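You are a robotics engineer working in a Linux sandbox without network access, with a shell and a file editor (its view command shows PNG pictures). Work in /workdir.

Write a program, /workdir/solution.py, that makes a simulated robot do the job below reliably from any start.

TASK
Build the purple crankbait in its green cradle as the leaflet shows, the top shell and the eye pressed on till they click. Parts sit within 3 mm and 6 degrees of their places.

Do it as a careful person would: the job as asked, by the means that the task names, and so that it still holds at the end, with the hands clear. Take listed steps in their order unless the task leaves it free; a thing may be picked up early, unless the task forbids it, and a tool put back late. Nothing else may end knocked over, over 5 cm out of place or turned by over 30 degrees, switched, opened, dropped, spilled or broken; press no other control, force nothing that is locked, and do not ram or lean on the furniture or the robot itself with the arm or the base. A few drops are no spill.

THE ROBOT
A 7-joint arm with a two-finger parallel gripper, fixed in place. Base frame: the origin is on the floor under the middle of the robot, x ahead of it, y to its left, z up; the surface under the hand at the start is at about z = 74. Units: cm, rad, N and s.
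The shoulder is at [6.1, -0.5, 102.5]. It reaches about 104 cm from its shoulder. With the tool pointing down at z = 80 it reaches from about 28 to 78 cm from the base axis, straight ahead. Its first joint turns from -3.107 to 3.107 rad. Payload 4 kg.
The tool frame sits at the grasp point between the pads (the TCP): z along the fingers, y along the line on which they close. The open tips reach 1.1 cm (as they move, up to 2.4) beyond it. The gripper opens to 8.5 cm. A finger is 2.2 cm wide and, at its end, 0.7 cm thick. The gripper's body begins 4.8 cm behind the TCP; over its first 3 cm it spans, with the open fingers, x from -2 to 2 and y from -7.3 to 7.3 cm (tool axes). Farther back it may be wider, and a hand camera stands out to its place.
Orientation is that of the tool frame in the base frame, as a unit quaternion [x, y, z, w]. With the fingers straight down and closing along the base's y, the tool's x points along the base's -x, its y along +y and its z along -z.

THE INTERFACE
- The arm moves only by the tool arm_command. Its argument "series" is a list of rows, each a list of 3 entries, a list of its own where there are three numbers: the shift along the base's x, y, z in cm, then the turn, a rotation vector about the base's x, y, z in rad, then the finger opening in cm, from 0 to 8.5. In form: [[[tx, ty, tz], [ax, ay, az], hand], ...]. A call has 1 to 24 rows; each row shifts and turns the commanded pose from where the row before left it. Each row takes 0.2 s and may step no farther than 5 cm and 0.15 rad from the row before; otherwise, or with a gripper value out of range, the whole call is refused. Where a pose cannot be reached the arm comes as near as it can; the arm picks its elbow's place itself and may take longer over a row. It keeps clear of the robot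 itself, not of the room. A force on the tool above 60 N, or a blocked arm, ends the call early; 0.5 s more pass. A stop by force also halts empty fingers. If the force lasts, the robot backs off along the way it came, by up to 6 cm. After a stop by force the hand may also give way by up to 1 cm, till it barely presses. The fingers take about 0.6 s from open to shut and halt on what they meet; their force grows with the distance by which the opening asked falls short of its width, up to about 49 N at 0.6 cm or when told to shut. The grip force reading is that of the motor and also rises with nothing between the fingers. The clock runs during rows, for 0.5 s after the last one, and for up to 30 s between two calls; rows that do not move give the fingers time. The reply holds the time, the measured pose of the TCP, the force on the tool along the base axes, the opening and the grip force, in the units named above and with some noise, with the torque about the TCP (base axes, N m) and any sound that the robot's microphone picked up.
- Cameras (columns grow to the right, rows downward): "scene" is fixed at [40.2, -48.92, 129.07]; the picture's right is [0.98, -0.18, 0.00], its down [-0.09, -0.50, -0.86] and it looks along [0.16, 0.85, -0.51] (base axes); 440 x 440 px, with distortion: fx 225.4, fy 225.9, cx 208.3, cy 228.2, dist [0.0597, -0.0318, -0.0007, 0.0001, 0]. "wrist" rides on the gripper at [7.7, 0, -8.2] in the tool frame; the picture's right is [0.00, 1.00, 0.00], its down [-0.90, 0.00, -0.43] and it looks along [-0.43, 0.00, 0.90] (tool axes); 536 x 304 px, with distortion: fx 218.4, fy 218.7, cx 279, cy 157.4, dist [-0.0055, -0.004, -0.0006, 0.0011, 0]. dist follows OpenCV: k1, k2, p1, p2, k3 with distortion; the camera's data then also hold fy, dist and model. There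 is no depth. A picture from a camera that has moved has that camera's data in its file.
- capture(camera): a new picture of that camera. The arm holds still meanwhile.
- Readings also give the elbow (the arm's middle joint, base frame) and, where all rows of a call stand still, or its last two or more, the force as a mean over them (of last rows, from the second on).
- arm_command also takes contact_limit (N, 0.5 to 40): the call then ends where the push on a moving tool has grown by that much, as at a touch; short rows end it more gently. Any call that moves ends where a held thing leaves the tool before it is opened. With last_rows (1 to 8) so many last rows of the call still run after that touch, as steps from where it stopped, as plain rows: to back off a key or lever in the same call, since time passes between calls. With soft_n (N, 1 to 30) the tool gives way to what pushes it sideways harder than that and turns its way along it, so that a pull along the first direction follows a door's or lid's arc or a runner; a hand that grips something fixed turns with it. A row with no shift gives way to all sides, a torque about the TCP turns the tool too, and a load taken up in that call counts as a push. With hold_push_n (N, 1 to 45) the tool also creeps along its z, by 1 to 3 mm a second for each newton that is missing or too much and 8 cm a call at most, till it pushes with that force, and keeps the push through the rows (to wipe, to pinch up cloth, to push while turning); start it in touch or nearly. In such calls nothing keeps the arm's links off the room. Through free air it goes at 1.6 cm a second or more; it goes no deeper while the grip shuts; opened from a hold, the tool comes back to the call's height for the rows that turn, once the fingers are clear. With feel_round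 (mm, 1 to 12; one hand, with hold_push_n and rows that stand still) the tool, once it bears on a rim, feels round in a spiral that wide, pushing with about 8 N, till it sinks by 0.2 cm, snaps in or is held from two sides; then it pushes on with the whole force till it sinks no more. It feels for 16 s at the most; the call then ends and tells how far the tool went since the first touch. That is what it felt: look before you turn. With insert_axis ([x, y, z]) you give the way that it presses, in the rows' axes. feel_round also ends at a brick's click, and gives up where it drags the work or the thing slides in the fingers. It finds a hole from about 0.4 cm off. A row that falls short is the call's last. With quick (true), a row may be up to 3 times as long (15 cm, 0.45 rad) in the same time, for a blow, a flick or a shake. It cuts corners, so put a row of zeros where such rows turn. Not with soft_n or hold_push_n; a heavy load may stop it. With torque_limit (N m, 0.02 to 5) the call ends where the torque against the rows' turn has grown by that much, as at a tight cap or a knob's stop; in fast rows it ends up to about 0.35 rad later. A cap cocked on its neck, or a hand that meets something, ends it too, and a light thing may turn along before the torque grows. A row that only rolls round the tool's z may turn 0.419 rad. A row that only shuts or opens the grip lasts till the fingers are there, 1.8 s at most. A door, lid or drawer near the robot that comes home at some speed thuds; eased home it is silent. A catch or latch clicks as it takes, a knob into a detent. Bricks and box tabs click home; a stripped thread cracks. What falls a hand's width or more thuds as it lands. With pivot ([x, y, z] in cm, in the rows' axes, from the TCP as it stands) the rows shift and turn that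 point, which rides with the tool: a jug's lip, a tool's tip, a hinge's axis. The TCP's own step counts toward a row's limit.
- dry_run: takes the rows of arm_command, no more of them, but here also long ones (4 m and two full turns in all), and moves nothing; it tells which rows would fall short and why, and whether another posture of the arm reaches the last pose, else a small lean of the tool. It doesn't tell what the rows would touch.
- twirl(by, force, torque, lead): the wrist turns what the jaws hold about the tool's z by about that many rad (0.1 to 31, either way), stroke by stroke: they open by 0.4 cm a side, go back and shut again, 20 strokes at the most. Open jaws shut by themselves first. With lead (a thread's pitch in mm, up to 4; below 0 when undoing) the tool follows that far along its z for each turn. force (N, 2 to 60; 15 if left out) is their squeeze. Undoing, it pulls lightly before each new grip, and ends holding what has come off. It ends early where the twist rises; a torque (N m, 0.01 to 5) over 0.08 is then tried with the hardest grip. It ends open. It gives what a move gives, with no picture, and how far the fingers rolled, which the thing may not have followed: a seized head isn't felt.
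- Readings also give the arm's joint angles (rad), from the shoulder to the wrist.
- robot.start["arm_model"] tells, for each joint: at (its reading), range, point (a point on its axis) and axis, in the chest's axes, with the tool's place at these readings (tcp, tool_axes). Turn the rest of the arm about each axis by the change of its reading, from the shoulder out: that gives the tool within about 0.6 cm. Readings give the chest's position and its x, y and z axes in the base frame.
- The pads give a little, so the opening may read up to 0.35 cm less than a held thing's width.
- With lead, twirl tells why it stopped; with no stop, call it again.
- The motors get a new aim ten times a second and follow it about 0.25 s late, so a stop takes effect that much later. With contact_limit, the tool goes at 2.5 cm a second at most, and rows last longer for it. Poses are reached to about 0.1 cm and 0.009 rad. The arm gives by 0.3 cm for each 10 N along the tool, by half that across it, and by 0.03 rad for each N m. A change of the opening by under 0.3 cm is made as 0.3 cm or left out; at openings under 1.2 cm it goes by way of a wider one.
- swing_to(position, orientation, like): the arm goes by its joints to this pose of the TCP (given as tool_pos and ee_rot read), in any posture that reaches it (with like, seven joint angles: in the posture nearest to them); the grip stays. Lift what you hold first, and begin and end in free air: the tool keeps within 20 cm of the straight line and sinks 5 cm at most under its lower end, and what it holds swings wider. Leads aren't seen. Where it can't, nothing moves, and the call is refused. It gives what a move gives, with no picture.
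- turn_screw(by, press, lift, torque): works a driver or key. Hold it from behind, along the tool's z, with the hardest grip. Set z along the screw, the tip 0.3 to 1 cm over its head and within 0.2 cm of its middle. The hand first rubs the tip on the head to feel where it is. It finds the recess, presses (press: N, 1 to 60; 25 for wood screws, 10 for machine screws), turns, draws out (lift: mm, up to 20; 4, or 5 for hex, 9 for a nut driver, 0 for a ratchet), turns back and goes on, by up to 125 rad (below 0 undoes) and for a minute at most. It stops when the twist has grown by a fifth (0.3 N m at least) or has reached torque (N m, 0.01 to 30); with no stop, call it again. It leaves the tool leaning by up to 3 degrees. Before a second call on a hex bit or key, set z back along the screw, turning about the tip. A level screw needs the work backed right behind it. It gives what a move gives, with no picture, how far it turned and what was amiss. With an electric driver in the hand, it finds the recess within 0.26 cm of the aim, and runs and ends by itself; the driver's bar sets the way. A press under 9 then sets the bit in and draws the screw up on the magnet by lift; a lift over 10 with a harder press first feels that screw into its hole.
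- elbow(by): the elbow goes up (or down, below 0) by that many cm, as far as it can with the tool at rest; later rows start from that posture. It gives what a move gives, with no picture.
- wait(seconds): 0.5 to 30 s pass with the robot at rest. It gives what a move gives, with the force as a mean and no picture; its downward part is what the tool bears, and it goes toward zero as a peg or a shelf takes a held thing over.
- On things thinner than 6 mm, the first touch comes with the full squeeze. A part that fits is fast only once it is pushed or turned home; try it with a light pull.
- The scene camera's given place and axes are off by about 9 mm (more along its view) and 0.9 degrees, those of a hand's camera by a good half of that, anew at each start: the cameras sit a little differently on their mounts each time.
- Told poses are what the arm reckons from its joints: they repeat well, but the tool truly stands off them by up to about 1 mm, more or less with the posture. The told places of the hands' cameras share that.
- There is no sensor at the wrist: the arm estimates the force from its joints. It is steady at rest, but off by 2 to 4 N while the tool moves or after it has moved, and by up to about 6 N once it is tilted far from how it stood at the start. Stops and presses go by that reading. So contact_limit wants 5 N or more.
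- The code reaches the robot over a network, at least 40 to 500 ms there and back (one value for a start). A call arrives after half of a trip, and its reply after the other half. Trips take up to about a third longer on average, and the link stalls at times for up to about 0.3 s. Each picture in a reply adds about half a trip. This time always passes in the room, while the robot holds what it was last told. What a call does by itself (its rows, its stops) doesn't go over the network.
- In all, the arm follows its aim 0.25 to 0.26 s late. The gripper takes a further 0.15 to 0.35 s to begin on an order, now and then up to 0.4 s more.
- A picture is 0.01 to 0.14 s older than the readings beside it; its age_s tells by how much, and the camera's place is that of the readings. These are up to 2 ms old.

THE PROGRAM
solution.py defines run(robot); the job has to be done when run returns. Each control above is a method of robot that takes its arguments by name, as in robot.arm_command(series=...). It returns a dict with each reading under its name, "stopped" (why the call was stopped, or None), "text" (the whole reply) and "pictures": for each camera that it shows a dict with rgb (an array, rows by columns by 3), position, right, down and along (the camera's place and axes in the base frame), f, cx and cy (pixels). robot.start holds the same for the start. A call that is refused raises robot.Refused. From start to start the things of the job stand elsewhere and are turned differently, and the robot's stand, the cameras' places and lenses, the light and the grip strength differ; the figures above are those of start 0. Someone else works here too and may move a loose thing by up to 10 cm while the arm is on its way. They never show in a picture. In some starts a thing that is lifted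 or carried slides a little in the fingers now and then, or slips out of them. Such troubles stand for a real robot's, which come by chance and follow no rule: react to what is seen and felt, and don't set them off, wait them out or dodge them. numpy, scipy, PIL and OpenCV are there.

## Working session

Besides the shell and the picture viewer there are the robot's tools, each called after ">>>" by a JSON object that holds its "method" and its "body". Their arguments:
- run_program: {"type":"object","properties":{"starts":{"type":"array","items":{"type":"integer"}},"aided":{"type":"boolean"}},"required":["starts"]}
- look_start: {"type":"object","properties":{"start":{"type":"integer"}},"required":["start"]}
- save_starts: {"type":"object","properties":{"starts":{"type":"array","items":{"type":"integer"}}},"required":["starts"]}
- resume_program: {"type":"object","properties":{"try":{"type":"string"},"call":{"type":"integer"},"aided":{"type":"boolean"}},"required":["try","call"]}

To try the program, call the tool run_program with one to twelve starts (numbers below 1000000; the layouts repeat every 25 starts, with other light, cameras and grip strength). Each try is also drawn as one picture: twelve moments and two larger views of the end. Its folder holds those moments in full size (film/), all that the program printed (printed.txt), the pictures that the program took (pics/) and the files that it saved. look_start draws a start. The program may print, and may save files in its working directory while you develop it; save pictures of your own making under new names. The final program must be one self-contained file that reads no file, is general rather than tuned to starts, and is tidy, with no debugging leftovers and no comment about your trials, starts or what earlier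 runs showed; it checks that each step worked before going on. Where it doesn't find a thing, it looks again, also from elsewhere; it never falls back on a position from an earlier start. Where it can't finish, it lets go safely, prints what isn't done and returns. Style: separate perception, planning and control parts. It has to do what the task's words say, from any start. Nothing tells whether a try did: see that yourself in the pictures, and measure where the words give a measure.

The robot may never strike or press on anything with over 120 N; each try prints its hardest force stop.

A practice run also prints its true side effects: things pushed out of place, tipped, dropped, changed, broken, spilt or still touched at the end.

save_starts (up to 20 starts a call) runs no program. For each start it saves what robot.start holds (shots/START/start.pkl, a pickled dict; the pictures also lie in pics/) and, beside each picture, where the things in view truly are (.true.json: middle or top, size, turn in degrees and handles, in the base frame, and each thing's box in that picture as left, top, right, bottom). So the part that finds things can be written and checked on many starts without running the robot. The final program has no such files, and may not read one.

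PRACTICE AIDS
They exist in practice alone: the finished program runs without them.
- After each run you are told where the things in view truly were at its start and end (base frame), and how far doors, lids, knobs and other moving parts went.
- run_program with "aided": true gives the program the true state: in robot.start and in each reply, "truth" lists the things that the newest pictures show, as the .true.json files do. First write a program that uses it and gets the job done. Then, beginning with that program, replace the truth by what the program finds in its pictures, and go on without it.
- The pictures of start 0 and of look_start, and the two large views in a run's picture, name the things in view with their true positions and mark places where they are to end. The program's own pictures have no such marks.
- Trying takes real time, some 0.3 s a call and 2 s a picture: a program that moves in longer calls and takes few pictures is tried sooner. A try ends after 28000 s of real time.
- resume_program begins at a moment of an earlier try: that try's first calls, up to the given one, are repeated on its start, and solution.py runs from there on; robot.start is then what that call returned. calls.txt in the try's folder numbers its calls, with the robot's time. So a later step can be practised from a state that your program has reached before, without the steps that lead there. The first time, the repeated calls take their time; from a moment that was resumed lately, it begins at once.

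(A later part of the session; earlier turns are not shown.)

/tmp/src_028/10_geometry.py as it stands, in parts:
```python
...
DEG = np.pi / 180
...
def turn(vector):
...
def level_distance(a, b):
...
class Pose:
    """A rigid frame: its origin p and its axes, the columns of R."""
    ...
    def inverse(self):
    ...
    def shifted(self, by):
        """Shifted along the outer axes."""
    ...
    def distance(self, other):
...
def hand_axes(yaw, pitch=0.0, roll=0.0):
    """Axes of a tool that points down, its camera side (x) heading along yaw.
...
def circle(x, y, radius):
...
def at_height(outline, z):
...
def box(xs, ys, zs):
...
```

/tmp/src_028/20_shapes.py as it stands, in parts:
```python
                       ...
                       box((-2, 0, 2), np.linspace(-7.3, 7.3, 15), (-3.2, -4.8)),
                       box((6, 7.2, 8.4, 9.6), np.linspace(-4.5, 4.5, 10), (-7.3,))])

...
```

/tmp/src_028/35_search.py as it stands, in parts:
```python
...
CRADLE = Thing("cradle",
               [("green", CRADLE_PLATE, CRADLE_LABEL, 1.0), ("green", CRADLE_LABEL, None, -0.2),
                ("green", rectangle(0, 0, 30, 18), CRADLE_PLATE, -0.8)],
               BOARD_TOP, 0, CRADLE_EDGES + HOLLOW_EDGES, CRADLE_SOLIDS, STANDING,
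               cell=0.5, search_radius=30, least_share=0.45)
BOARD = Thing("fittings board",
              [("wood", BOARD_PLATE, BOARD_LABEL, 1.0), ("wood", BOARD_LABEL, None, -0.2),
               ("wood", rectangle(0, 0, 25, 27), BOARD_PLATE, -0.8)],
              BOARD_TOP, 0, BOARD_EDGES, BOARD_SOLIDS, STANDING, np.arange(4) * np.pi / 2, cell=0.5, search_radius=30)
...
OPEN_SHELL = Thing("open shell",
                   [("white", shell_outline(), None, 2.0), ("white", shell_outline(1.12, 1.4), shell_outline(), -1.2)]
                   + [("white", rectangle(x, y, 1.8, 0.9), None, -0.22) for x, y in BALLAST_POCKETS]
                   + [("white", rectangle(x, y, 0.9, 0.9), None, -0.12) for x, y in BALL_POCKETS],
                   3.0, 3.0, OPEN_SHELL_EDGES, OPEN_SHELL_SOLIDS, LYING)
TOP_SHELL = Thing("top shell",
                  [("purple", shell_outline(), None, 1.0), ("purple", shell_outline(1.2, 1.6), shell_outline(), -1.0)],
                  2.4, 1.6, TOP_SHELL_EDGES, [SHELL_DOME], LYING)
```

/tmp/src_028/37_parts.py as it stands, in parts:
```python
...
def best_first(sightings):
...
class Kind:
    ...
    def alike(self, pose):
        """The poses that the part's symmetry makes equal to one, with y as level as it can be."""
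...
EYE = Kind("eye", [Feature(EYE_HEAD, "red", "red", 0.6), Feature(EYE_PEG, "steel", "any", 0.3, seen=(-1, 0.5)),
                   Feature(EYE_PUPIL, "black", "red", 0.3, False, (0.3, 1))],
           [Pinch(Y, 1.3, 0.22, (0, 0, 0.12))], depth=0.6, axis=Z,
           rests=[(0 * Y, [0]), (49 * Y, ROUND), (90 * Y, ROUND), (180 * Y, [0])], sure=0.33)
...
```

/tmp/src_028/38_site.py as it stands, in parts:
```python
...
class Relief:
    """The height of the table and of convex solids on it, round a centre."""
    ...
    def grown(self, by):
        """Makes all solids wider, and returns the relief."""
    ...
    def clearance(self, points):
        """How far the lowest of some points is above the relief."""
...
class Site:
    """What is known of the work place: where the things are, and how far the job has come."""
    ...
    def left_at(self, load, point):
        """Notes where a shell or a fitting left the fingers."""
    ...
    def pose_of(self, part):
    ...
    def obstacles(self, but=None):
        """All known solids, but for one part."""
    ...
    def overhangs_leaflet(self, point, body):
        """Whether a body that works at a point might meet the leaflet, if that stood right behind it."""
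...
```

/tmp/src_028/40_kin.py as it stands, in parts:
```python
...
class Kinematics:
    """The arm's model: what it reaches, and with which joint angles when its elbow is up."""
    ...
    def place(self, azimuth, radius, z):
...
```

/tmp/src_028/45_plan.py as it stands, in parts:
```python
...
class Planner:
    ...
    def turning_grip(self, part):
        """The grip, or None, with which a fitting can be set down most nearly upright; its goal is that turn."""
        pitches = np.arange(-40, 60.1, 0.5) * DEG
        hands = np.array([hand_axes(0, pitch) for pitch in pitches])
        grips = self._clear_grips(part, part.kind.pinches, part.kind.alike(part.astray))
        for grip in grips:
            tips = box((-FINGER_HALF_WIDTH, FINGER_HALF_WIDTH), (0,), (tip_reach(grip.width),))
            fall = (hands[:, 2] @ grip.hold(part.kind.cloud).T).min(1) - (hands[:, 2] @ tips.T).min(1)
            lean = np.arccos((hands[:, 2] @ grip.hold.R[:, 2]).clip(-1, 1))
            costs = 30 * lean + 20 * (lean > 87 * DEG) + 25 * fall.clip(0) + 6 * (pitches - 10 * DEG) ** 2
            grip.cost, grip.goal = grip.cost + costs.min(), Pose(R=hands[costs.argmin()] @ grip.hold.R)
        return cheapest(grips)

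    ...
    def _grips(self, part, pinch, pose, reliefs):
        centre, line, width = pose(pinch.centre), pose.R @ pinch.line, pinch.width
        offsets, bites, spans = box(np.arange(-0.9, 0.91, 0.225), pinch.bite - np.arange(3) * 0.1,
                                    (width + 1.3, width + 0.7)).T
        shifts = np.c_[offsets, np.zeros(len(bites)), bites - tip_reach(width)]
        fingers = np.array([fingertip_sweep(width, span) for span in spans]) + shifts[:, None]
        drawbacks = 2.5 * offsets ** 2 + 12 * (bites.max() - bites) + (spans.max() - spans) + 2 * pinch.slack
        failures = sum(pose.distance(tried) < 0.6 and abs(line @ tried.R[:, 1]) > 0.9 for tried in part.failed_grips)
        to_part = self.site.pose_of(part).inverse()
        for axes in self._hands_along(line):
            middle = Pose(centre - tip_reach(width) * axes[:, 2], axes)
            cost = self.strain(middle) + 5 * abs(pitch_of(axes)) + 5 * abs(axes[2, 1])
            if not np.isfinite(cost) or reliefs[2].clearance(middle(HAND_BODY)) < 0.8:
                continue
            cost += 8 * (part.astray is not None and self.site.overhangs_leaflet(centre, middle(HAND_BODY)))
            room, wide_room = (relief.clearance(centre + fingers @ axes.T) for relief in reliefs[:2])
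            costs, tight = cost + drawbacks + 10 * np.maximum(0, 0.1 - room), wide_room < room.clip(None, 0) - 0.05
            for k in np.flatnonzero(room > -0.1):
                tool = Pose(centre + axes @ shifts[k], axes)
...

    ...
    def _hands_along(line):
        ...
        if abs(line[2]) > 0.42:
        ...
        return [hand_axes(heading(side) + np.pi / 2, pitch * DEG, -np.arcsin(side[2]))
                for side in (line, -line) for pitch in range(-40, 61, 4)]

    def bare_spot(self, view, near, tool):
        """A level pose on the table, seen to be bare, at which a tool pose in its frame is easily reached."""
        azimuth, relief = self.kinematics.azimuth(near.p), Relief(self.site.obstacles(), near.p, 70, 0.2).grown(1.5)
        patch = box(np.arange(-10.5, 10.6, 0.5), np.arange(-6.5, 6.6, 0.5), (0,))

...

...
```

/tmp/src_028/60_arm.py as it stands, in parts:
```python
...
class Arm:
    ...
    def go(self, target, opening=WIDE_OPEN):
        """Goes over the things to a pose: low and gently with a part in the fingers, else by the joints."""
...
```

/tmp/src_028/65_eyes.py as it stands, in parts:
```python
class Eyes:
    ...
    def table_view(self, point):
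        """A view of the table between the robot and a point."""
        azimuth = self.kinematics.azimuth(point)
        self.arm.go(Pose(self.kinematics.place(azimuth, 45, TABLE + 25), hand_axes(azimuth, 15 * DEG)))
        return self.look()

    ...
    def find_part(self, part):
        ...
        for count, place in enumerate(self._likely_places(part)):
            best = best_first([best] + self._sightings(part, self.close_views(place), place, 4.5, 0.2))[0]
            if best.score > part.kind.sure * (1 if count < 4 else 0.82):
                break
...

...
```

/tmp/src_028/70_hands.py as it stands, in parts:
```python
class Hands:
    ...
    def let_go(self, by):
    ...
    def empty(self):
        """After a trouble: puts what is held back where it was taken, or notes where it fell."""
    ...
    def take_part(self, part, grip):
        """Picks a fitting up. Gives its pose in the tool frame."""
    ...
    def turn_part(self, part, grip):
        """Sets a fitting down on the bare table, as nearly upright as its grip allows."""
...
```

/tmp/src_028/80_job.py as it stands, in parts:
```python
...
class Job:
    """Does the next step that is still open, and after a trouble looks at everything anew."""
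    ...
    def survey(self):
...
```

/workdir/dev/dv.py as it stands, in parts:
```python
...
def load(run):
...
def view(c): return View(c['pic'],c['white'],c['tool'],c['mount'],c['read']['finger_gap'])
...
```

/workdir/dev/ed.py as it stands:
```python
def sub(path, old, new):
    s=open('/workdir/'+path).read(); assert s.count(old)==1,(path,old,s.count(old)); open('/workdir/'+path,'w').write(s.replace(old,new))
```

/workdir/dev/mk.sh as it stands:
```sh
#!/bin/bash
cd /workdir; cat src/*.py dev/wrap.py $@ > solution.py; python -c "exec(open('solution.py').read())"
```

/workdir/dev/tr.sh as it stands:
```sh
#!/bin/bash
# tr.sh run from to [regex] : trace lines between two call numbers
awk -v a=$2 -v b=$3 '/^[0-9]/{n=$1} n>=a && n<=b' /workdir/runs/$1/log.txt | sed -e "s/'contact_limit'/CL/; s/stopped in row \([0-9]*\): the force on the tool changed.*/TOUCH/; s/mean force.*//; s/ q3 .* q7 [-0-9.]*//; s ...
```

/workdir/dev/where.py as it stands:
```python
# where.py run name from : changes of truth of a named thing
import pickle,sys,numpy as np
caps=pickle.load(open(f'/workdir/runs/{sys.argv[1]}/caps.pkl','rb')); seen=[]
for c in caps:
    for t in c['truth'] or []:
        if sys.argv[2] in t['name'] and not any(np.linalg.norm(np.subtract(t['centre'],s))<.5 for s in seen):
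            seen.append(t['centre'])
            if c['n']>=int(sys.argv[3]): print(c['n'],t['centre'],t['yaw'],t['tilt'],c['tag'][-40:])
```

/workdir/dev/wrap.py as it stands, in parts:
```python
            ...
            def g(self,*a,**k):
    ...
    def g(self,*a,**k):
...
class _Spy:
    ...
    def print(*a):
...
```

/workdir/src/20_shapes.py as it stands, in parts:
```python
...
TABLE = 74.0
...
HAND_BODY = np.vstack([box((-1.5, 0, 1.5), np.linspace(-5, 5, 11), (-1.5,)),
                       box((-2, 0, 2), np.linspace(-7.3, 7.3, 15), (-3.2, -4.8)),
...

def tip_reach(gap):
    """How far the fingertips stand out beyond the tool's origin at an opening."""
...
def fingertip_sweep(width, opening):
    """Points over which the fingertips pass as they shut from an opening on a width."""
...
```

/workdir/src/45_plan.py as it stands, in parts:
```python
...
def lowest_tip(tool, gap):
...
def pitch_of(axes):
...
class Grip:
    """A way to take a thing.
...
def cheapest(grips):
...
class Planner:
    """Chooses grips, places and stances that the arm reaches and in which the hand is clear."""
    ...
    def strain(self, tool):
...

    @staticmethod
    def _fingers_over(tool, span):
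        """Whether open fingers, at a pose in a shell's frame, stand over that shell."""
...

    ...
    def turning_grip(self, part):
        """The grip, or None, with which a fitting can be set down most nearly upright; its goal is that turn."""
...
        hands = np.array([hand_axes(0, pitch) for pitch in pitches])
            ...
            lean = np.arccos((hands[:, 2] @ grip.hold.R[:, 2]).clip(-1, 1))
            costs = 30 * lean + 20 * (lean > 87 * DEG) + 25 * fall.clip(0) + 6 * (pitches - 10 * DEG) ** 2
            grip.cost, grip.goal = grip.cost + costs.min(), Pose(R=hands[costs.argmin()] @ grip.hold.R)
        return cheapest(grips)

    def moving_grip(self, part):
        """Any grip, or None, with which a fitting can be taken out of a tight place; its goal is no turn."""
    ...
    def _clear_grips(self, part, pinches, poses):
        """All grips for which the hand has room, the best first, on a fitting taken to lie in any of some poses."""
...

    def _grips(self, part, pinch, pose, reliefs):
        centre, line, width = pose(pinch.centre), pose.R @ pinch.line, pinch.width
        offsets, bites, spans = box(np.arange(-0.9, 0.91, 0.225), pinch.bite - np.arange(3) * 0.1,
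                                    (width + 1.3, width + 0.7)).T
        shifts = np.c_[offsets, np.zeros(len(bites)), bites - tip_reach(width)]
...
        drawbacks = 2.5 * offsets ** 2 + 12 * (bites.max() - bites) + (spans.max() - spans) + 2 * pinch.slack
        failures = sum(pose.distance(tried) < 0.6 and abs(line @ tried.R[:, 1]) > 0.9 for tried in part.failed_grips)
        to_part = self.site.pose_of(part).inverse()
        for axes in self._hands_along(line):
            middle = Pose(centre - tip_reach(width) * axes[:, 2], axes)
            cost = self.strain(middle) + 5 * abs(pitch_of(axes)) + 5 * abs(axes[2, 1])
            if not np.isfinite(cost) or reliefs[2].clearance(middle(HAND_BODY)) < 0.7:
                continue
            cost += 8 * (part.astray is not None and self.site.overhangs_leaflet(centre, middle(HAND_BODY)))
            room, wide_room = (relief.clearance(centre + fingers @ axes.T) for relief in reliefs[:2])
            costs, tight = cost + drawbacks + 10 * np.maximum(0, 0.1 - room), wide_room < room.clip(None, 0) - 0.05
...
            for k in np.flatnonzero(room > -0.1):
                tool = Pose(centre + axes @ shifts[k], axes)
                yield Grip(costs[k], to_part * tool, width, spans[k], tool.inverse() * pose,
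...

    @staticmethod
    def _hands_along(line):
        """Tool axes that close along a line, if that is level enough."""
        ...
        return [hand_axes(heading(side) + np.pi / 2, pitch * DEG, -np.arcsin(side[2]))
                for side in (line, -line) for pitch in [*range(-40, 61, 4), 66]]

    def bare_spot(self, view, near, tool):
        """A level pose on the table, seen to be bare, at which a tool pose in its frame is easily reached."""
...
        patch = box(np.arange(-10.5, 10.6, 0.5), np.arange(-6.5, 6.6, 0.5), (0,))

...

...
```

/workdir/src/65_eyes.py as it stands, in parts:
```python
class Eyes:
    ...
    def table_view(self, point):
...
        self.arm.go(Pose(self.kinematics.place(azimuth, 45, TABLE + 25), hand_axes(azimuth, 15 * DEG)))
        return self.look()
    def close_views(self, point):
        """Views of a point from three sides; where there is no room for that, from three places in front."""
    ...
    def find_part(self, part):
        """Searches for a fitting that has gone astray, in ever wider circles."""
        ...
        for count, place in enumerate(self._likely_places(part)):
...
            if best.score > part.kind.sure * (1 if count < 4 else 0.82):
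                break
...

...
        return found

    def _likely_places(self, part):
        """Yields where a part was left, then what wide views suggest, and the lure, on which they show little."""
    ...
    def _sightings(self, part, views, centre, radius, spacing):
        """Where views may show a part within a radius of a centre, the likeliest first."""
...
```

```bash
cd /workdir && python - <<'E'
exec(open('dev/ed.py').read())
sub('src/20_shapes.py','''                       box((6, 7.2, 8.4, 9.6), np.linspace(-4.5, 4.5, 10), (-7.3,))])''',
'''                       box((6, 7.2, 8.4, 9.7, 11), np.linspace(-4.5, 4.5, 10), (-7.3,)),
                       at_height(circle(0, 0, 5.2), -8.2)])''')
sub('src/45_plan.py','''        fingers = np.array([fingertip_sweep(width, span) for span in spans]) + shifts[:, None]
''','''        fingers, shut = (np.array([fingertip_sweep(least, span) for span in spans]) + shifts[:, None]
                         for least in (width, width - pinch.slack))
''')
sub('src/45_plan.py','clearance(middle(HAND_BODY)) < 0.8','clearance(middle(HAND_BODY)) < 0.7')
sub('src/45_plan.py','''            for k in np.flatnonzero(room > -0.1):
                tool = Pose(centre + axes @ shifts[k], axes)
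                yield Grip(costs[k], to_part * tool, width, spans[k], tool.inverse() * pose,
                           failures + tight[k], pinch.slack)
''','''            # The fingers follow a part that turns only where they cannot shut on something else.
            follow = reliefs[0].clearance(centre + shut @ axes.T) > -0.3
            for k in np.flatnonzero(room > -0.1):
                tool = Pose(centre + axes @ shifts[k], axes)
                yield Grip(costs[k], to_part * tool, width, spans[k], tool.inverse() * pose,
                           failures + tight[k] + (not follow[k]), pinch.slack * follow[k])
''')
sub('src/45_plan.py','for pitch in range(-40, 61, 4)]','for pitch in [*range(-40, 61, 4), 66]]')
sub('src/45_plan.py','pitches = np.arange(-40, 60.1, 0.5) * DEG','pitches = np.arange(-42, 60.1, 0.5) * DEG')
E
cat > dev/o_turn.py <<'E'

def _build(self):
    self.survey()
    site,hands,arm,planner,eyes=self.site,self.hands,self.arm,self.planner,self.eyes
    site.face_z=77.2
    eye=site.parts[-1]; eye.astray=site.pose_of(eye)
    results={}; n=0; last=None
    for step in range(70):
      try:
        hands.empty()
        eyes.find_part(eye)
        tilt=round(np.arccos(eye.astray.R[2,2].clip(-1,1))/DEG)
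        true=[t['tilt'] for t in SPY.truth if 'eye' in t['name']]
        if last: results.setdefault(last,[]).append((tilt,*true)); last=None
        if n>=len(SETS): break
        if tilt>150:
            grip=planner.turning_grip(eye); p=SETS[n]
            grip.goal=Pose(R=hand_axes(0,p*DEG)@grip.hold.R)
            hands.turn_part(eye,grip); n+=1; last=(round(abs(np.arcsin(grip.hold.R[0,2])/DEG)),p)
        else:
            grip=cheapest(planner._clear_grips(eye,EYE.pinches,EYE.alike(eye.astray)))
            hands.take_part(eye,grip)
            k=arm.kinematics; az=k.azimuth(site.at[CRADLE].p)
            arm.go(Pose(k.place(az,46,TABLE+6),hand_axes(az,0.5))); hands.let_go(1); site.left_at(eye,k.place(az,47,TABLE))
      except Trouble as e: print(e)
    print(results)
SETS=[-42,-24,-34]*6
Job.build=_build
Site.undone=lambda self:['x']
E
python - <<'E'
exec(open('/workdir/dev/ed.py').read())
sub('src/65_eyes.py','''        """A view of the table between the robot and a point."""
        azimuth = self.kinematics.azimuth(point)
''','''        """A view of the table in front of the cradle, where the hand has room all round, to a point's side."""
        middle = self.kinematics.azimuth(self.site.at[CRADLE].p)
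        azimuth = np.clip(self.kinematics.azimuth(point), middle - 0.2, middle + 0.2)
''')
sub('src/45_plan.py','''        azimuth, relief = self.kinematics.azimuth(near.p), Relief(self.site.obstacles(), near.p, 70, 0.2).grown(1.5)
''','''        azimuth = self.kinematics.azimuth(view.tool.p)
        relief = Relief(self.site.obstacles(), view.tool.p, 70, 0.2).grown(1.5)
''')
sub('src/65_eyes.py','''            best = best_first([best] + self._sightings(part, self.close_views(place), place, 4.5, 0.2))[0]
''','''            best = best_first([best] + self._close_sightings(part, place))[0]
''')
sub('src/65_eyes.py','''    def _likely_places(self, part):''','''    def _close_sightings(self, part, place):
        """What close views show round a place. A part at the rim of these is looked at again."""
        found = self._sightings(part, self.close_views(place), place, 4.5, 0.2)
        if found and found[0].score > 0.8 * part.kind.sure and level_distance(found[0].pose.p, place) > 3:
            return self._sightings(part, self.close_views(found[0].pose.p), found[0].pose.p, 3, 0.2)
        return found

    def _likely_places(self, part):''')
E
dev/mk.sh dev/o_turn.py
```

```text
(no output)
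```

>>> {"method": "run_program", "body": {"starts": [0], "aided": true}}

```text
start 0: the program ran to its end; ended at 3160 s after 1295 calls; force stops 0; side effects: none; picture: runs/032_start0/film.png
truly, at the start (base frame, cm): lure cradle middle [65.6, 19.2, 75.2], turned -175.0 degrees; open lure shell middle [66.6, 52.0, 76.7], turned 83.0 degrees; rattle ball middle [60.6, -2.6, 76.5], turned -4.0 degrees; rattle ball middle [60.3, -7.6, 76.5], turned -4.0 degrees; rattle ball middle [59.9, -12.6, 76.5], turned -4.0 degrees; lead ballast middle [72.8, -3.4, 76.7], turned -4.0 degrees; lead ballast middle [72.4, -8.4, 76.7], turned -4.0 degrees; brass swivel middle [66.1, -2.9, 76.5], turned -4.0 degrees; brass swivel middle [65.8, -7.9, 76.5], turned -4.0 degrees; brass swivel middle [65.5, -12.9, 76.5], turned -4.0 degrees; diving lip middle [73.2, -14.9, 77.2], turned -4.0 degrees; top lure shell middle [74.8, 57.0, 75.9], turned 97.0 degrees; crankbait eye middle [61.9, -16.7, 76.3], turned -94.0 degrees
truly, at the end (base frame, cm): lure cradle middle [65.9, 19.2, 75.2], turned -175.0 degrees; open lure shell middle [66.6, 52.0, 76.7], turned 83.0 degrees; lead ballast middle [72.8, -3.4, 76.7], turned -4.0 degrees; lead ballast middle [72.4, -8.3, 76.7], turned -4.0 degrees; brass swivel middle [65.8, -7.9, 76.5], turned -4.0 degrees; brass swivel middle [65.4, -12.9, 76.5], turned -4.0 degrees; diving lip middle [73.2, -14.9, 77.2], turned -4.0 degrees; top lure shell middle [74.8, 57.0, 75.9], turned 97.0 degrees; crankbait eye middle [52.9, 17.2, 74.5], turned -156.0 degrees; fittings board middle [67.4, -9.0, 75.2], turned -94.0 degrees; crankbait leaflet middle [91.3, 10.8, 87.3], turned -88.0 degrees; shell board middle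 [73.2, 46.8, 75.3], turned -86.0 degrees
[50] the part slipped out of the fingers; [137] the fingers shut to 0.93 cm on a part 1.30 cm wide; [511] the fingers shut to 0.52 cm on a part 1.30 cm wide; [534] the part slipped out of the fingers; [674] the fingers shut to 0.81 cm on a part 1.30 cm wide; [697] the fingers shut to 0.87 cm on a part 1.30 cm wide; [718] the fingers shut to 0.96 cm on a part 1.30 cm wide; [737] the fingers shut to 0.84 cm on a part 1.30 cm wide; [756] the fingers shut to 0.35 cm on a part 1.30 cm wide; [774] the fingers shut to 0.75 cm on a part 1.30 cm wide; [792] the fingers shut to 0.75 cm on a part 1.30 cm wide; [816] the fingers shut to 0.81 cm on a part 1.30 cm wide; [838] the fingers shut to 0.32 cm on a part 1.30 cm wide; [856] the fingers shut to 0.87 cm on a part 1.30 cm wide; [874] the fingers shut to 0.81 cm on a part 1.30 cm wide; [895] the fingers shut to 0.84 cm on a part 1.30 cm wide; [914] the fingers shut to 0.93 cm on a part 1.30 cm wide; [934] the fingers shut to 0.87 cm on a part 1.30 cm wide; [952] the fingers shut to 0.67 cm on a part 1.30 cm wide; [971] the fingers shut to 0.32 cm on a part 1.30 cm wide; [989] the fingers shut to 0.81 cm on a part 1.30 cm wide; [1007] the fingers shut to 0.96 cm on a part 1.30 cm wide; [1026] the fingers shut to 0.87 cm on a part 1.30 cm wide; [1044] the fingers shut to 0.32 cm on a part 1.30 cm wide; [1065] the fingers shut to 0.87 cm on a part 1.30 cm wide; [1083] the fingers shut to 0.87 cm on a part 1.30 cm wide; [1102] the fingers shut to 0.32 cm on a part 1.30 cm wide; [1124] the fingers shut to 0.96 cm on a part 1.30 cm wide; [1146] the fingers shut to 0.81 cm on a part 1.30 cm wide; [1165] the fingers shut to 0.96 cm on a part 1.30 cm wide; [1185] the fingers shut to 0.87 cm on a part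 1.30 cm wide; [1204] the fingers shut to 0.93 cm on a part 1.30 cm wide; [1223] the fingers shut to 0.32 cm on a part 1.30 cm wide; [1246] the fingers shut to 0.84 cm on a part 1.30 cm wide; [1265] the fingers shut to 0.93 cm on a part 1.30 cm wide; [1286] the fingers shut to 0.93 cm on a part 1.30 cm wide; Traceback (most recent call last):
  File "solution.py", line 2169, in run
    try: _run(spy)
         ~~~~^^^^^
  File "solution.py", line 2084, in run
    job.build()
    ~~~~~~~~~^^
  File "solution.py", line 2190, in _build
    grip.goal=Pose(R=hand_axes(0,p*DEG)@grip.hold.R)
                                        ^^^^^^^^^
AttributeError: 'NoneType' object has no attribute 'hold'
```

```bash
cd /workdir && dev/tr.sh 032_start0 30 860 '^(turning_g|PRINT|bare)' 200 | sed -e 's/turning_grip(eye@/TG /; s/Grip(\(c[0-9.]* d[0-9]\).*hold/\1 hold/; s/bare_spot(., \[.*\] y.* p\(.*\) r.*, \[.*\] y.* p\(.*\) r.*) =/pick \1 set \2/' | cut -c1-130; python dev/where.py 032_start0 eye 0 | cut -c1-40 | head -32 | paste - - - -
```

```text
PRINT the part slipped out of the fingers
TG [47.48 12.98 74.5 ] y179 p-0 r180) = c67.0 d0 hold [ 1.72 0. -1.65] y-180 p-60 r0) [4.6s]
pick 60 set -42 [50.25 37.48 74. ] y-73 p0 r0 
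TG [48.88 38.44 74.5 ] y175 p-0 r180) = c67.0 d0 hold [-1.72 0. -1.65] y0 p-60 r0) [4.9s]
PRINT the fingers shut to 0.93 cm on a part 1.30 cm wide
TG [49.1 38.98 74.5 ] y178 p-0 r180) = c67.0 d0 hold [ 1.72 -0. -1.65] y180 p-60 r0) [4.7s]
pick 60 set -24 [41.51 45.84 74. ] y29 p0 r0 
TG [44.79 13.01 74.5 ] y-178 p-0 r180) = c67.0 d0 hold [ 1.72 0. -1.65] y-180 p-60 r0) [4.9s]
pick 60 set -34 [46.44 35.76 74. ] y109 p0 r0 
TG [46.58 34.37 74.5 ] y177 p-0 r180) = c67.0 d0 hold [ 1.72 -0. -1.65] y-180 p-60 r0) [5.4s]
pick 60 set -42 [42.59 20.58 74. ] y89 p0 r0 
TG [48.96 15.09 74.5 ] y178 p-0 r180) = c67.0 d0 hold [ 1.72 0. -1.65] y-180 p-60 r0) [4.9s]
pick 60 set -24 [45.92 36.35 74. ] y-11 p0 r0 
TG [43.44 15.47 74.5 ] y179 p-0 r180) = c67.0 d0 hold [ 1.72 0. -1.65] y-180 p-60 r0) [4.9s]
pick 60 set -34 [41.08 35.6 74. ] y-37 p0 r0 
TG [49.08 14.18 74.5 ] y179 p-0 r180) = c67.0 d0 hold [ 1.72 0. -1.65] y-180 p-60 r0) [5.1s]
pick 60 set -42 [46.68 35.49 74. ] y-12 p0 r0 
TG [49.71 14.57 74.5 ] y178 p-0 r180) = c67.0 d0 hold [ 1.72 -0. -1.65] y-180 p-60 r0) [5.1s]
PRINT the fingers shut to 0.52 cm on a part 1.30 cm wide
TG [50.61 15.84 74.5 ] y179 p-0 r180) = c67.0 d0 hold [-1.72 -0. -1.65] y0 p-60 r0) [4.4s]
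pick 60 set -24 [41.81 12.68 74. ] y110 p0 r0 
PRINT the part slipped out of the fingers
TG [48.14 19.74 74.5 ] y-177 p-0 r180) = c67.0 d0 hold [ 1.72 0. -1.65] y-180 p-60 r0) [5.0s]
pick 60 set -24 [42.94 33.68 74. ] y-35 p0 r0 
TG [51.99 16.54 74.5 ] y179 p-0 r180) = c85.7 d0 hold [ 1.09 0. -2.04] y0 p16 r0) [2.2s]
PRINT the fingers shut to 0.81 cm on a part 1.30 cm wide
TG [52.14 16.54 74.5 ] y-176 p-0 r180) = c110.7 d1 hold [ 1.09 0. -2.04] y0 p16 r0) [2.2s]
PRINT the fingers shut to 0.87 cm on a part 1.30 cm wide
TG [52.33 16.69 74.5 ] y176 p-0 r180) = c137.5 d2 hold [ 1.15 0. -2.07] y0 p12 r0) [2.2s]
PRINT the fingers shut to 0.96 cm on a part 1.30 cm wide
TG [52.5 16.71 74.5 ] y-179 p-0 r180) = c163.8 d3 hold [ 1.37 0. -2.02] y0 p12 r0) [2.1s]
PRINT the fingers shut to 0.84 cm on a part 1.30 cm wide
TG [52.54 16.77 74.5 ] y-178 p-0 r180) = c188.8 d4 hold [ 1.37 0. -2.02] y0 p12 r0) [2.2s]
PRINT the fingers shut to 0.35 cm on a part 1.30 cm wide
TG [52.55 16.82 74.5 ] y180 p-0 r180) = c188.8 d4 hold [ 1.37 0. -2.02] y0 p12 r0) [2.2s]
PRINT the fingers shut to 0.75 cm on a part 1.30 cm wide
TG [52.56 16.89 74.5 ] y177 p-0 r180) = c213.8 d5 hold [ 1.37 0. -2.02] y0 p12 r0) [2.0s]
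PRINT the fingers shut to 0.75 cm on a part 1.30 cm wide
TG [52.55 16.92 74.5 ] y180 p-0 r180) = c238.8 d6 hold [ 1.37 0. -2.02] y0 p12 r0) [2.1s]
PRINT the fingers shut to 0.81 cm on a part 1.30 cm wide
TG [52.53 16.94 74.5 ] y-178 p-0 r180) = c263.8 d7 hold [ 1.37 0. -2.02] y0 p12 r0) [2.1s]
PRINT the fingers shut to 0.32 cm on a part 1.30 cm wide
TG [52.59 16.82 74.5 ] y177 p-0 r180) = c288.8 d8 hold [ 1.37 0. -2.02] y0 p12 r0) [2.0s]
PRINT the fingers shut to 0.87 cm on a part 1.30 cm wide
2 [61.9, -16.7, 76.3] -94.0 0 survey/fin	56 [58.0, -15.8, 75.6] -43.0 49 find_par	165 [41.5, 46.1, 74.6] -61.0 90 find_par	188 [44.8, 13.0, 74.5] -77.0 180 find_pa
228 [46.6, 34.4, 74.5] -58.0 180 find_pa	255 [42.1, 21.6, 74.4] 96.0 49 find_part	302 [45.9, 35.8, 74.6] 77.0 90 find_part	322 [43.4, 15.5, 74.5] -165.0 180 find_p
361 [41.2, 35.5, 74.6] -128.0 90 find_pa	381 [41.9, 11.5, 74.6] -52.0 90 find_par	413 [43.6, 19.9, 74.6] -38.0 90 find_par	447 [49.1, 14.2, 74.5] -73.0 180 find_pa
476 [47.3, 35.4, 74.4] -135.0 49 find_pa	497 [49.7, 14.6, 74.5] -81.0 180 find_pa	515 [50.6, 15.8, 74.5] 51.0 180 find_par	540 [48.1, 19.7, 74.5] 169.0 180 find_pa
572 [43.1, 33.6, 74.6] -124.0 90 find_pa	592 [44.3, 14.7, 74.4] -109.0 49 find_pa	628 [46.2, 13.1, 74.4] -3.0 49 find_part	656 [52.0, 16.5, 74.5] -153.0 180 find_p
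722 [52.5, 16.7, 74.5] -153.0 180 find_p	1128 [52.9, 17.1, 74.5] -160.0 180 find_		
```

```bash
cd /workdir && for r in "130 137" "505 511" "667 674" "750 756"; do dev/tr.sh 032_start0 $r '^[0-9]* \{|turning_g' 200; done; python dev/z1.py 032_start0,665,52,16.5,74.5,3,3 032_start0,750,52.5,16.7,74.5,3,3
```

```text
131 {d: [2.83, 14.92, -12.04], g: 8.5} p[48.08, 36.94, 86.96] F[-1.4, -0.5, -0.9] gap 8.53/0.0 
132 {d: [-0.01, 0.0, -5.84], g: 2.6} p[48.0, 36.96, 81.11] F[-1.7, 0.7, -1.5] gap 2.61/0.1 
133 {d: [0.01, -0.0, -1.79], g: 2.6} p[48.05, 36.96, 79.28] F[-1.8, 0.8, -1.2] gap 2.61/0.1 
134 {CL: 6.0, d: [-0.01, -0.0, -3.18], g: 2.6} p[48.04, 36.99, 76.27] F[-2.6, 0.9, 0.7] gap 2.61/0.1 
135 {d: [0.0, 0.0, 0.0], g: 0.85} p[48.03, 36.99, 76.25] F[-2.8, 1.0, 0.4] gap 0.93/0.0 
136 {d: [0.0, 0.0, 0.0], g: 2.6} p[48.03, 36.99, 76.25] F[-2.9, 1.0, 0.3] gap 2.64/0.0 
137 {d: [0.0, 0.0, 3.0], g: 2.6} p[48.02, 36.99, 79.26] F[-2.2, 0.0, -1.2] gap 2.64/0.1 
505 {d: [0.18, -1.17, -11.97], g: 8.5} p[48.87, 13.03, 87.08] F[-2.1, -0.6, 0.0] gap 8.53/0.1 
506 {d: [-0.01, 0.01, -5.87], g: 2.6} p[48.81, 13.05, 81.09] F[-3.1, 0.1, -0.8] gap 2.61/0.1 
507 {d: [0.01, 0.01, -1.78], g: 2.6} p[48.83, 13.06, 79.32] F[-2.8, 0.6, -0.6] gap 2.61/0.1 
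508 {CL: 6.0, d: [0.0, 0.0, -3.19], g: 2.6} p[48.84, 13.03, 76.14] F[-1.1, 0.0, 1.6] gap 2.61/0.1 
509 {d: [0.0, 0.0, 0.0], g: 0.85} p[48.81, 13.01, 76.16] F[-2.0, 0.1, 1.9] gap 0.52/0.1 
510 {d: [0.0, 0.0, 0.0], g: 2.6} p[48.85, 13.02, 76.17] F[-2.5, -0.2, -1.2] gap 2.61/0.0 
511 {d: [0.0, 0.0, 3.0], g: 2.6} p[48.81, 13.02, 79.17] F[-2.1, 0.8, -0.7] gap 2.61/0.1 
667 {d: [0.0, -0.02, 0.01], g: 2.6} p[50.99, 16.58, 79.73] F[-0.8, -0.8, -0.4] gap 2.64/0.1 
668 {d: [-0.02, -0.01, 0.0], g: 2.6} p[50.9, 16.62, 79.78] F[-0.3, -1.0, -0.3] gap 2.64/0.0 
669 {d: [0.0, -0.02, -0.01], g: 2.6} p[50.91, 16.57, 79.77] F[-0.9, 0.2, -1.4] gap 2.64/0.1 
670 {CL: 6.0, d: [-0.0, -0.01, -3.21], g: 2.6} p[50.93, 16.51, 76.6] F[-0.3, -0.2, 0.1] gap 2.64/0.1 TOUCH
671 {d: [0.0, 0.0, 0.0], g: 2.6} p[50.93, 16.51, 76.6] F[-0.4, -0.2, 0.0] gap 2.64/0.1 
672 {d: [0.0, 0.0, 0.0], g: 0.85} p[50.96, 16.5, 76.69] F[-1.4, -1.1, 2.7] gap 0.81/0.0 
673 {d: [0.0, 0.0, 0.0], g: 2.6} p[50.94, 16.52, 76.61] F[-0.6, -0.3, 0.1] gap 2.61/0.0 
674 {d: [0.0, 0.0, 3.0], g: 2.6} p[50.88, 16.52, 79.62] F[-0.1, 0.2, -1.7] gap 2.61/0.1 
750 {d: [-0.01, 0.0, -5.47], g: 2.6} p[51.18, 16.75, 81.54] F[-0.8, -0.3, -1.3] gap 2.55/0.0 
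751 {d: [-0.0, 0.01, -1.81], g: 2.6} p[51.2, 16.83, 79.79] F[0.8, -0.1, -0.4] gap 2.55/0.1 
752 {d: [-0.01, -0.01, -0.02], g: 2.6} p[51.16, 16.78, 79.7] F[-0.4, -0.6, -0.8] gap 2.55/0.2 
753 {CL: 6.0, d: [0.0, -0.0, -3.2], g: 2.6} p[51.17, 16.76, 76.57] F[-1.5, 0.4, 1.2] gap 2.55/0.0 
754 {d: [0.0, 0.0, 0.0], g: 0.85} p[51.14, 16.84, 76.68] F[-2.5, 0.1, 4.5] gap 0.35/5.7 
755 {d: [0.0, 0.0, 0.0], g: 2.6} p[51.11, 16.83, 76.69] F[-1.2, 0.3, -1.7] gap 2.61/0.1 
756 {d: [-0.0, 0.0, 3.0], g: 2.6} p[51.17, 16.78, 79.43] F[-0.7, -0.3, -0.9] gap 2.61/0.1 
[('crankbait ey', [52.0, 16.5, 74.5], -153.0, 180, [74.0, 75.1])]
[]
```

View /tmp/v/a.png

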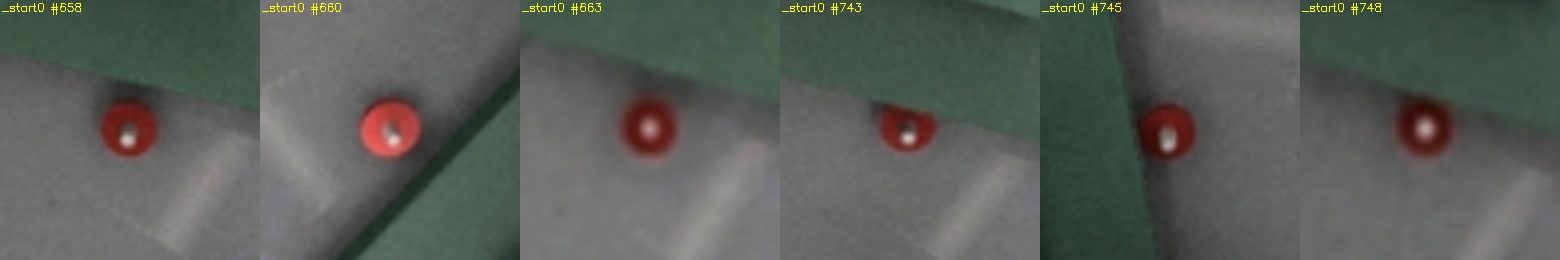

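```bash
cd /workdir && cat > dev/o_turn.py <<'E'

def _build(self):
    self.survey()
    site,hands,arm,planner,eyes=self.site,self.hands,self.arm,self.planner,self.eyes
    site.face_z=77.2
    eye=site.parts[-1]; eye.astray=site.pose_of(eye)
    results={}; n=0; last=None
    k=arm.kinematics; az=k.azimuth(site.at[CRADLE].p)+0.33
    for step in range(75):
      try:
        hands.empty()
        eyes.find_part(eye); eye.failed_grips=[]
        tilt=round(np.arccos(eye.astray.R[2,2].clip(-1,1))/DEG)
        if last: results.setdefault(last,[]).append(tilt); last=None
        if n>=len(SETS): break
        grips=[g for g in planner._clear_grips(eye,EYE.pinches,EYE.alike(eye.astray))]
        steep=[g for g in grips if pitch_of((eye.astray*g.tool).R)>64*DEG]
        if tilt>150 and steep:
            grip=steep[0]; off,bite,p=SETS[n]; n+=1
            pose=eye.astray*grip.tool*grip.hold; axes=(eye.astray*grip.tool).R
            tool=Pose(pose((0,0,.12))+axes@[off,0,bite-2.4],axes)
            grip.tool,grip.hold=eye.astray.inverse()*tool,tool.inverse()*pose
            grip.goal=Pose(R=hand_axes(0,p*DEG)@grip.hold.R)
            try: hands.turn_part(eye,grip); last=SETS[n-1]
            except Trouble as e: results.setdefault(SETS[n-1],[]).append(str(e)[9:16])
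        else:
            hands.take_part(eye,grips[0])
            arm.go(Pose(k.place(az,48,TABLE+5),hand_axes(az,0.5))); hands.let_go(1); site.left_at(eye,k.place(az,49,TABLE))
      except Trouble as e: print(str(e)[9:25])
    print(results)
SETS=[(.9,.25,-42),(.9,.25,-20),(.78,.2,-20)]*7
Job.build=_build
Site.undone=lambda self:['x']
E
dev/mk.sh dev/o_turn.py
```

```text
(no output)
```

>>> {"method": "run_program", "body": {"starts": [0], "aided": true}}

```text
start 0: the program ran to its end; ended at 5028 s after 2221 calls; force stops 0; side effects: none; picture: runs/033_start0/film.png
truly, at the start (base frame, cm): lure cradle middle [65.6, 19.2, 75.2], turned -175.0 degrees; open lure shell middle [66.6, 52.0, 76.7], turned 83.0 degrees; rattle ball middle [60.6, -2.6, 76.5], turned -4.0 degrees; rattle ball middle [60.3, -7.6, 76.5], turned -4.0 degrees; rattle ball middle [59.9, -12.6, 76.5], turned -4.0 degrees; lead ballast middle [72.8, -3.4, 76.7], turned -4.0 degrees; lead ballast middle [72.4, -8.4, 76.7], turned -4.0 degrees; brass swivel middle [66.1, -2.9, 76.5], turned -4.0 degrees; brass swivel middle [65.8, -7.9, 76.5], turned -4.0 degrees; brass swivel middle [65.5, -12.9, 76.5], turned -4.0 degrees; diving lip middle [73.2, -14.9, 77.2], turned -4.0 degrees; top lure shell middle [74.8, 57.0, 75.9], turned 97.0 degrees; crankbait eye middle [61.9, -16.7, 76.3], turned -94.0 degrees
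truly, at the end (base frame, cm): lure cradle middle [65.6, 19.2, 75.2], turned -175.0 degrees; open lure shell middle [66.6, 52.0, 76.7], turned 83.0 degrees; rattle ball middle [60.6, -2.6, 76.5], turned -4.0 degrees; rattle ball middle [60.3, -7.6, 76.5], turned -4.0 degrees; lead ballast middle [72.8, -3.4, 76.7], turned -4.0 degrees; lead ballast middle [72.4, -8.4, 76.7], turned -4.0 degrees; brass swivel middle [66.1, -2.9, 76.5], turned -4.0 degrees; brass swivel middle [65.8, -7.9, 76.5], turned -4.0 degrees; brass swivel middle [65.5, -12.9, 76.5], turned -4.0 degrees; diving lip middle [73.2, -14.9, 77.2], turned -4.0 degrees; top lure shell middle [74.8, 57.0, 75.9], turned 97.0 degrees; crankbait eye middle [49.2, 35.3, 74.5], turned 171.0 degrees; shell board middle [73.2, 46.8, 75.3], turned -86.0 degrees
[1016] slipped out of t; [1134] slipped out of t; [1633] slipped out of t; [1946] rs shut to 0.29 ; [2220] {}; [2221] Not done: x.;
```

```bash
cd /workdir && cat > dev/t16.py <<'E'
exec(open('/workdir/dev/dv.py').read())
import pickle
start=pickle.load(open('/workdir/shots/0/start.pkl','rb'))
c=load('033_start0')[-1]
site=Site(); site.at={t:c[t.name] for t in (CRADLE,BOARD,OPEN_SHELL,TOP_SHELL)}; site.face_z=77.2
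pl=Planner(Kinematics(start),site); eye=site.parts[-1]
for p in (56,60,64,66,-40,-42):
    axes=hand_axes(0,p*DEG); m=Pose(np.array([0,0,.38])-2.4*axes[:,2],axes); print(p,m(HAND_BODY)[:,2].min(), m.shifted(axes@[.9*np.sign(p),0,.22])(HAND_BODY)[:,2].min(), lowest_tip(m.shifted(axes@[.9*np.sign(p),0,.22]),1.3))
for place in [(49.2,35.3),(52,16.5),(52.55,16.8)]:
    eye.astray=Pose((*place,74.5),turn(np.pi*Y))
    for g in (pl.turning_grip(eye),pl.moving_grip(eye)):
        if g: print(place,'c%.1f d%d'%(g.cost,g.doubts),'pick %.0f'%(pitch_of((eye.astray*g.tool).R)/DEG),'set %.0f'%(pitch_of(g.goal.R@g.hold.R.T)/DEG),g.hold((0,0,.12)).round(2),g.span)
        else: print(place,None)
E
python dev/t16.py
```

```text
56 1.3172959647033502 1.9404073412393235 0.09256802898410399
60 1.030961894323343 1.7003847577293376 0.0980449192431121
64 0.35300511520855293 1.0654781045842063 0.10489546631354241
66 -0.05902796313804237 0.6736808872636224 0.1088256886024932
-40 0.7399673917021545 1.1499464629338647 0.08482781168431419
-42 0.22806813718328334 0.666793821301229 0.08453987918689476
(49.2, 35.3) c67.0 d0 pick 60 set -34 [-0.67  0.    2.38] 2.6
(49.2, 35.3) c0.0 d0 pick 0 set 0 [0.   0.   2.12] 2.5950531075192727
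(52, 16.5) c85.7 d0 pick -16 set 60 [-0.45  0.    2.38] 2.6
(52, 16.5) c0.5 d0 pick 0 set 0 [0.45 0.   2.12] 2.595053107519271
(52.55, 16.8) c88.8 d0 pick -12 set 60 [-0.9   0.    2.38] 2.6
(52.55, 16.8) c2.0 d0 pick 0 set 0 [ 0.9  -0.    2.12] 2.599999999999997
```

```bash
cd /workdir && python - <<'E'
import re
s=open('src/45_plan.py').read()
a=s.index('    def _grips(self'); b=s.index('    @staticmethod\n    def _hands_along')
s=s[:a]+'''    def _grips(self, part, pinch, pose, reliefs):
        centre, line, width = pose(pinch.centre), pose.R @ pinch.line, pinch.width
        offsets, shortfalls, spans = box(np.arange(-0.9, 0.91, 0.225), (0, 0.1, 0.2), (width + 1.3, width + 0.7)).T
        shifts = np.c_[offsets, np.zeros(len(offsets)), pinch.bite - shortfalls - tip_reach(width)]
        fingers, shut = (np.array([fingertip_sweep(least, span) for span in spans]) + shifts[:, None]
                         for least in (width, width - pinch.slack))
        drawbacks = 2.5 * offsets ** 2 + 12 * shortfalls + (spans.max() - spans) + 2 * pinch.slack
        failures = sum(pose.distance(tried) < 0.6 and abs(line @ tried.R[:, 1]) > 0.9 for tried in part.failed_grips)
        to_part = self.site.pose_of(part).inverse()
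        for axes in self._hands_along(line):
            middle = Pose(centre - tip_reach(width) * axes[:, 2], axes)
            cost = self.strain(middle) + 5 * abs(pitch_of(axes)) + 5 * abs(axes[2, 1])
            if not np.isfinite(cost):
                continue
            cost += 8 * (part.astray is not None and self.site.overhangs_leaflet(centre, middle(HAND_BODY)))
            room, wide_room, body_room = (relief.clearance(centre + points @ axes.T) for relief, points
                                          in zip(reliefs, (fingers, fingers, HAND_BODY + shifts[:, None])))
            held_up = np.maximum(0, 0.1 - room)
            # The fingers follow a part that turns only where they cannot shut on something else.
            follow = reliefs[0].clearance(centre + shut @ axes.T) > -0.3
            doubts = failures + np.sum([wide_room < room.clip(None, 0) - 0.05, shortfalls + held_up > 0.22, ~follow], 0)
            for k in np.flatnonzero((room > -0.1) & (body_room > 0.5)):
                tool = Pose(centre + axes @ shifts[k], axes)
                yield Grip(cost + drawbacks[k] + 10 * held_up[k], to_part * tool, width, spans[k],
                           tool.inverse() * pose, doubts[k], pinch.slack * follow[k])

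'''+s[b:]
open('src/45_plan.py','w').write(s)
E
dev/mk.sh dev/o_turn.py; python dev/t16.py | tail -6
```

```text
(49.2, 35.3) c65.2 d0 pick 66 set -28 [-0.9   0.    2.38] 2.6
(49.2, 35.3) c0.0 d0 pick 0 set 0 [0.   0.   2.12] 2.5950531075192727
(52, 16.5) c86.9 d0 pick -8 set 60 [-0.45  0.    2.28] 2.6
(52, 16.5) c0.5 d0 pick 0 set 0 [0.45 0.   2.12] 2.595053107519271
(52.55, 16.8) c89.0 d0 pick -8 set 60 [-0.9   0.    2.28] 2.6
(52.55, 16.8) c2.0 d0 pick 0 set 0 [ 0.9  -0.    2.12] 2.599999999999997
```

>>> {"method": "run_program", "body": {"starts": [0], "aided": true}}

```text
start 0: the program ran to its end; ended at 3195 s after 1383 calls; force stops 0; side effects: none; picture: runs/034_start0/film.png
truly, at the start (base frame, cm): lure cradle middle [65.6, 19.2, 75.2], turned -175.0 degrees; open lure shell middle [66.6, 52.0, 76.7], turned 83.0 degrees; rattle ball middle [60.6, -2.6, 76.5], turned -4.0 degrees; rattle ball middle [60.3, -7.6, 76.5], turned -4.0 degrees; rattle ball middle [59.9, -12.6, 76.5], turned -4.0 degrees; lead ballast middle [72.8, -3.4, 76.7], turned -4.0 degrees; lead ballast middle [72.4, -8.4, 76.7], turned -4.0 degrees; brass swivel middle [66.1, -2.9, 76.5], turned -4.0 degrees; brass swivel middle [65.8, -7.9, 76.5], turned -4.0 degrees; brass swivel middle [65.5, -12.9, 76.5], turned -4.0 degrees; diving lip middle [73.2, -14.9, 77.2], turned -4.0 degrees; top lure shell middle [74.8, 57.0, 75.9], turned 97.0 degrees; crankbait eye middle [61.9, -16.7, 76.3], turned -94.0 degrees
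truly, at the end (base frame, cm): 
[101] slipped out of t; [1379] {(0.9, 0.25, -42): [49, 49, 49, 49, 49, 49, 90], (0.9, 0.25, -20): [90, 180, 90, 'slipped', 90, 49, 'ell sho'], (0.78, 0.2, -20): [90, 'slipped', 90, 89, 90, 90, 'ell sho']}; [1380] Not done: x.;
```

```bash
cd /workdir && python - <<'E'
exec(open('dev/ed.py').read())
sub('src/45_plan.py','''            costs = 30 * lean + 20 * (lean > 87 * DEG) + 25 * fall.clip(0) + 6 * (pitches - 10 * DEG) ** 2
''','''            costs = np.where(lean < 73 * DEG, 30 * lean, 90) + 25 * fall.clip(0) + 6 * (pitches - 10 * DEG) ** 2
''')
E
python dev/t16.py | tail -6; grep -n "turn_part\|bare_spot" runs/034_start0/log.txt | tail -4 | cut -c1-60; awk '/^[0-9]/{n=$1} n>=1318' runs/034_start0/log.txt | grep -v capture | grep -A9 "turn_part" | cut -c1-210 | head -24
```

```text
(49.2, 35.3) c70.1 d0 pick 66 set -42 [-0.9   0.    2.38] 2.6
(49.2, 35.3) c0.0 d0 pick 0 set 0 [0.   0.   2.12] 2.5950531075192727
(52, 16.5) c90.5 d0 pick 0 set 7 [0.45 0.   2.18] 2.6
(52, 16.5) c0.5 d0 pick 0 set 0 [0.45 0.   2.12] 2.595053107519271
(52.55, 16.8) c92.1 d0 pick 0 set 6 [0.9  0.   2.18] 2.6
(52.55, 16.8) c2.0 d0 pick 0 set 0 [ 0.9  -0.    2.12] 2.599999999999997
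1516:>> turn_part(eye@[41.96 26.93 74.5 ] y177 p-0 r180, Gri
1528:>>   bare_spot(., [40.46 27.32 77.66] y-15 p66 r180, [2
1587:>> turn_part(eye@[39.23 24.66 74.5 ] y179 p-0 r180, Gri
1605:>> turn_part(eye@[39.22 24.63 74.5 ] y177 p-0 r180, Gri
>> turn_part(eye@[39.23 24.66 74.5 ] y179 p-0 r180, Grip(c7.8 d0 [ 1.55  0.38 -1.58] y-166 p-66 r-0 w1.30 s2.60 hold [ 1.6   0.   -1.58] y-180 p-66 r0))
1352 arm_c t3126.6 {'d': [0.0, 0.0, 4.19], 'g': 8.5} p[39.19, 24.57, 87.11] F[-0.5, 0.3, -0.4] gap 8.53/0.0 q3 -1.108 q7 1.255 
1353 swing t3131.1 {} p[45.23, 22.0, 99.06] F[-0.8, -0.6, -0.6] gap 8.53/0.2 q3 -0.016 q7 0.0 
   REFUSED swing_to it found no way there; nothing moved
1355 arm_c t3136.0 {'d': [-7.55, 3.07, -12.06], 'g': 8.5} p[37.69, 25.1, 86.99] F[-0.2, -0.3, -2.4] gap 8.53/0.1 q3 0.621 q7 -2.96 
1356 arm_c t3137.9 {'d': [-0.0, -0.01, -5.92], 'g': 2.6} p[37.74, 25.03, 82.52] F[-1.5, -0.9, -3.1] gap 2.64/0.0 q3 0.644 q7 -3.056 out of reach, approached as far as the arm can: row 3 (row 3: the arm would me
1357 arm_c t3139.3 {'d': [0.0, 0.0, 0.0], 'g': 2.6} p[37.74, 25.04, 82.52] F[-1.4, -0.8, -3.0] gap 2.64/0.0 q3 0.644 q7 -3.056 mean force: [-1.48, -0.83, -3.06]
>> find_part(eye@[39.23 24.66 74.5 ] y179 p-0 r180)
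1358 arm_c t3140.4 {'d': [0.0, -0.0, 4.48], 'g': 2.6} p[37.73, 25.12, 87.03] F[-1.0, -0.3, -2.4] gap 2.64/0.0 q3 0.667 q7 -2.92 
1359 swing t3145.0 {} p[39.22, 24.67, 87.03] F[0.2, -0.4, -1.0] gap 2.64/0.1 q3 0.042 q7 -1.972 
--
>> turn_part(eye@[39.22 24.63 74.5 ] y177 p-0 r180, Grip(c7.8 d0 [ 1.65  0.37 -1.49] y-168 p-66 r-0 w1.30 s2.60 hold [ 1.69  0.   -1.49] y-180 p-66 r-0))
1366 arm_c t3162.0 {'d': [0.0, -0.0, 4.2], 'g': 8.5} p[39.22, 24.62, 87.03] F[-1.2, 0.7, -1.9] gap 8.53/0.1 q3 -1.117 q7 1.25 
1367 swing t3166.6 {} p[45.17, 22.0, 98.98] F[-0.1, 0.4, -1.5] gap 8.53/0.0 q3 -0.031 q7 -0.016 
   REFUSED swing_to it found no way there; nothing moved
1369 arm_c t3171.4 {'d': [-7.58, 3.07, -11.98], 'g': 8.5} p[37.58, 25.04, 87.04] F[-0.7, -0.3, -2.0] gap 8.53/0.0 q3 0.674 q7 -2.939 
1370 arm_c t3172.8 {'d': [0.0, 0.01, -6.02], 'g': 2.6} p[37.7, 25.09, 82.85] F[-2.2, 0.2, -2.8] gap 2.55/0.1 q3 0.649 q7 -3.067 out of reach, approached as far as the arm can: row 3 (row 3: the arm would meet t
1371 arm_c t3174.2 {'d': [0.0, 0.0, 0.0], 'g': 2.6} p[37.7, 25.1, 82.89] F[-2.2, 0.3, -2.9] gap 2.55/0.1 q3 0.649 q7 -3.065 mean force: [-2.18, 0.17, -2.96]
>> find_part(eye@[39.22 24.63 74.5 ] y177 p-0 r180)
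1372 arm_c t3175.3 {'d': [0.0, 0.0, 4.11], 'g': 2.6} p[37.63, 25.11, 87.05] F[-1.0, -0.6, -2.2] gap 2.55/0.0 q3 0.67 q7 -2.936 
1373 swing t3179.9 {} p[39.26, 24.62, 87.02] F[-0.1, 0.1, -1.3] gap 2.55/0.1 q3 0.047 q7 -1.965 
```

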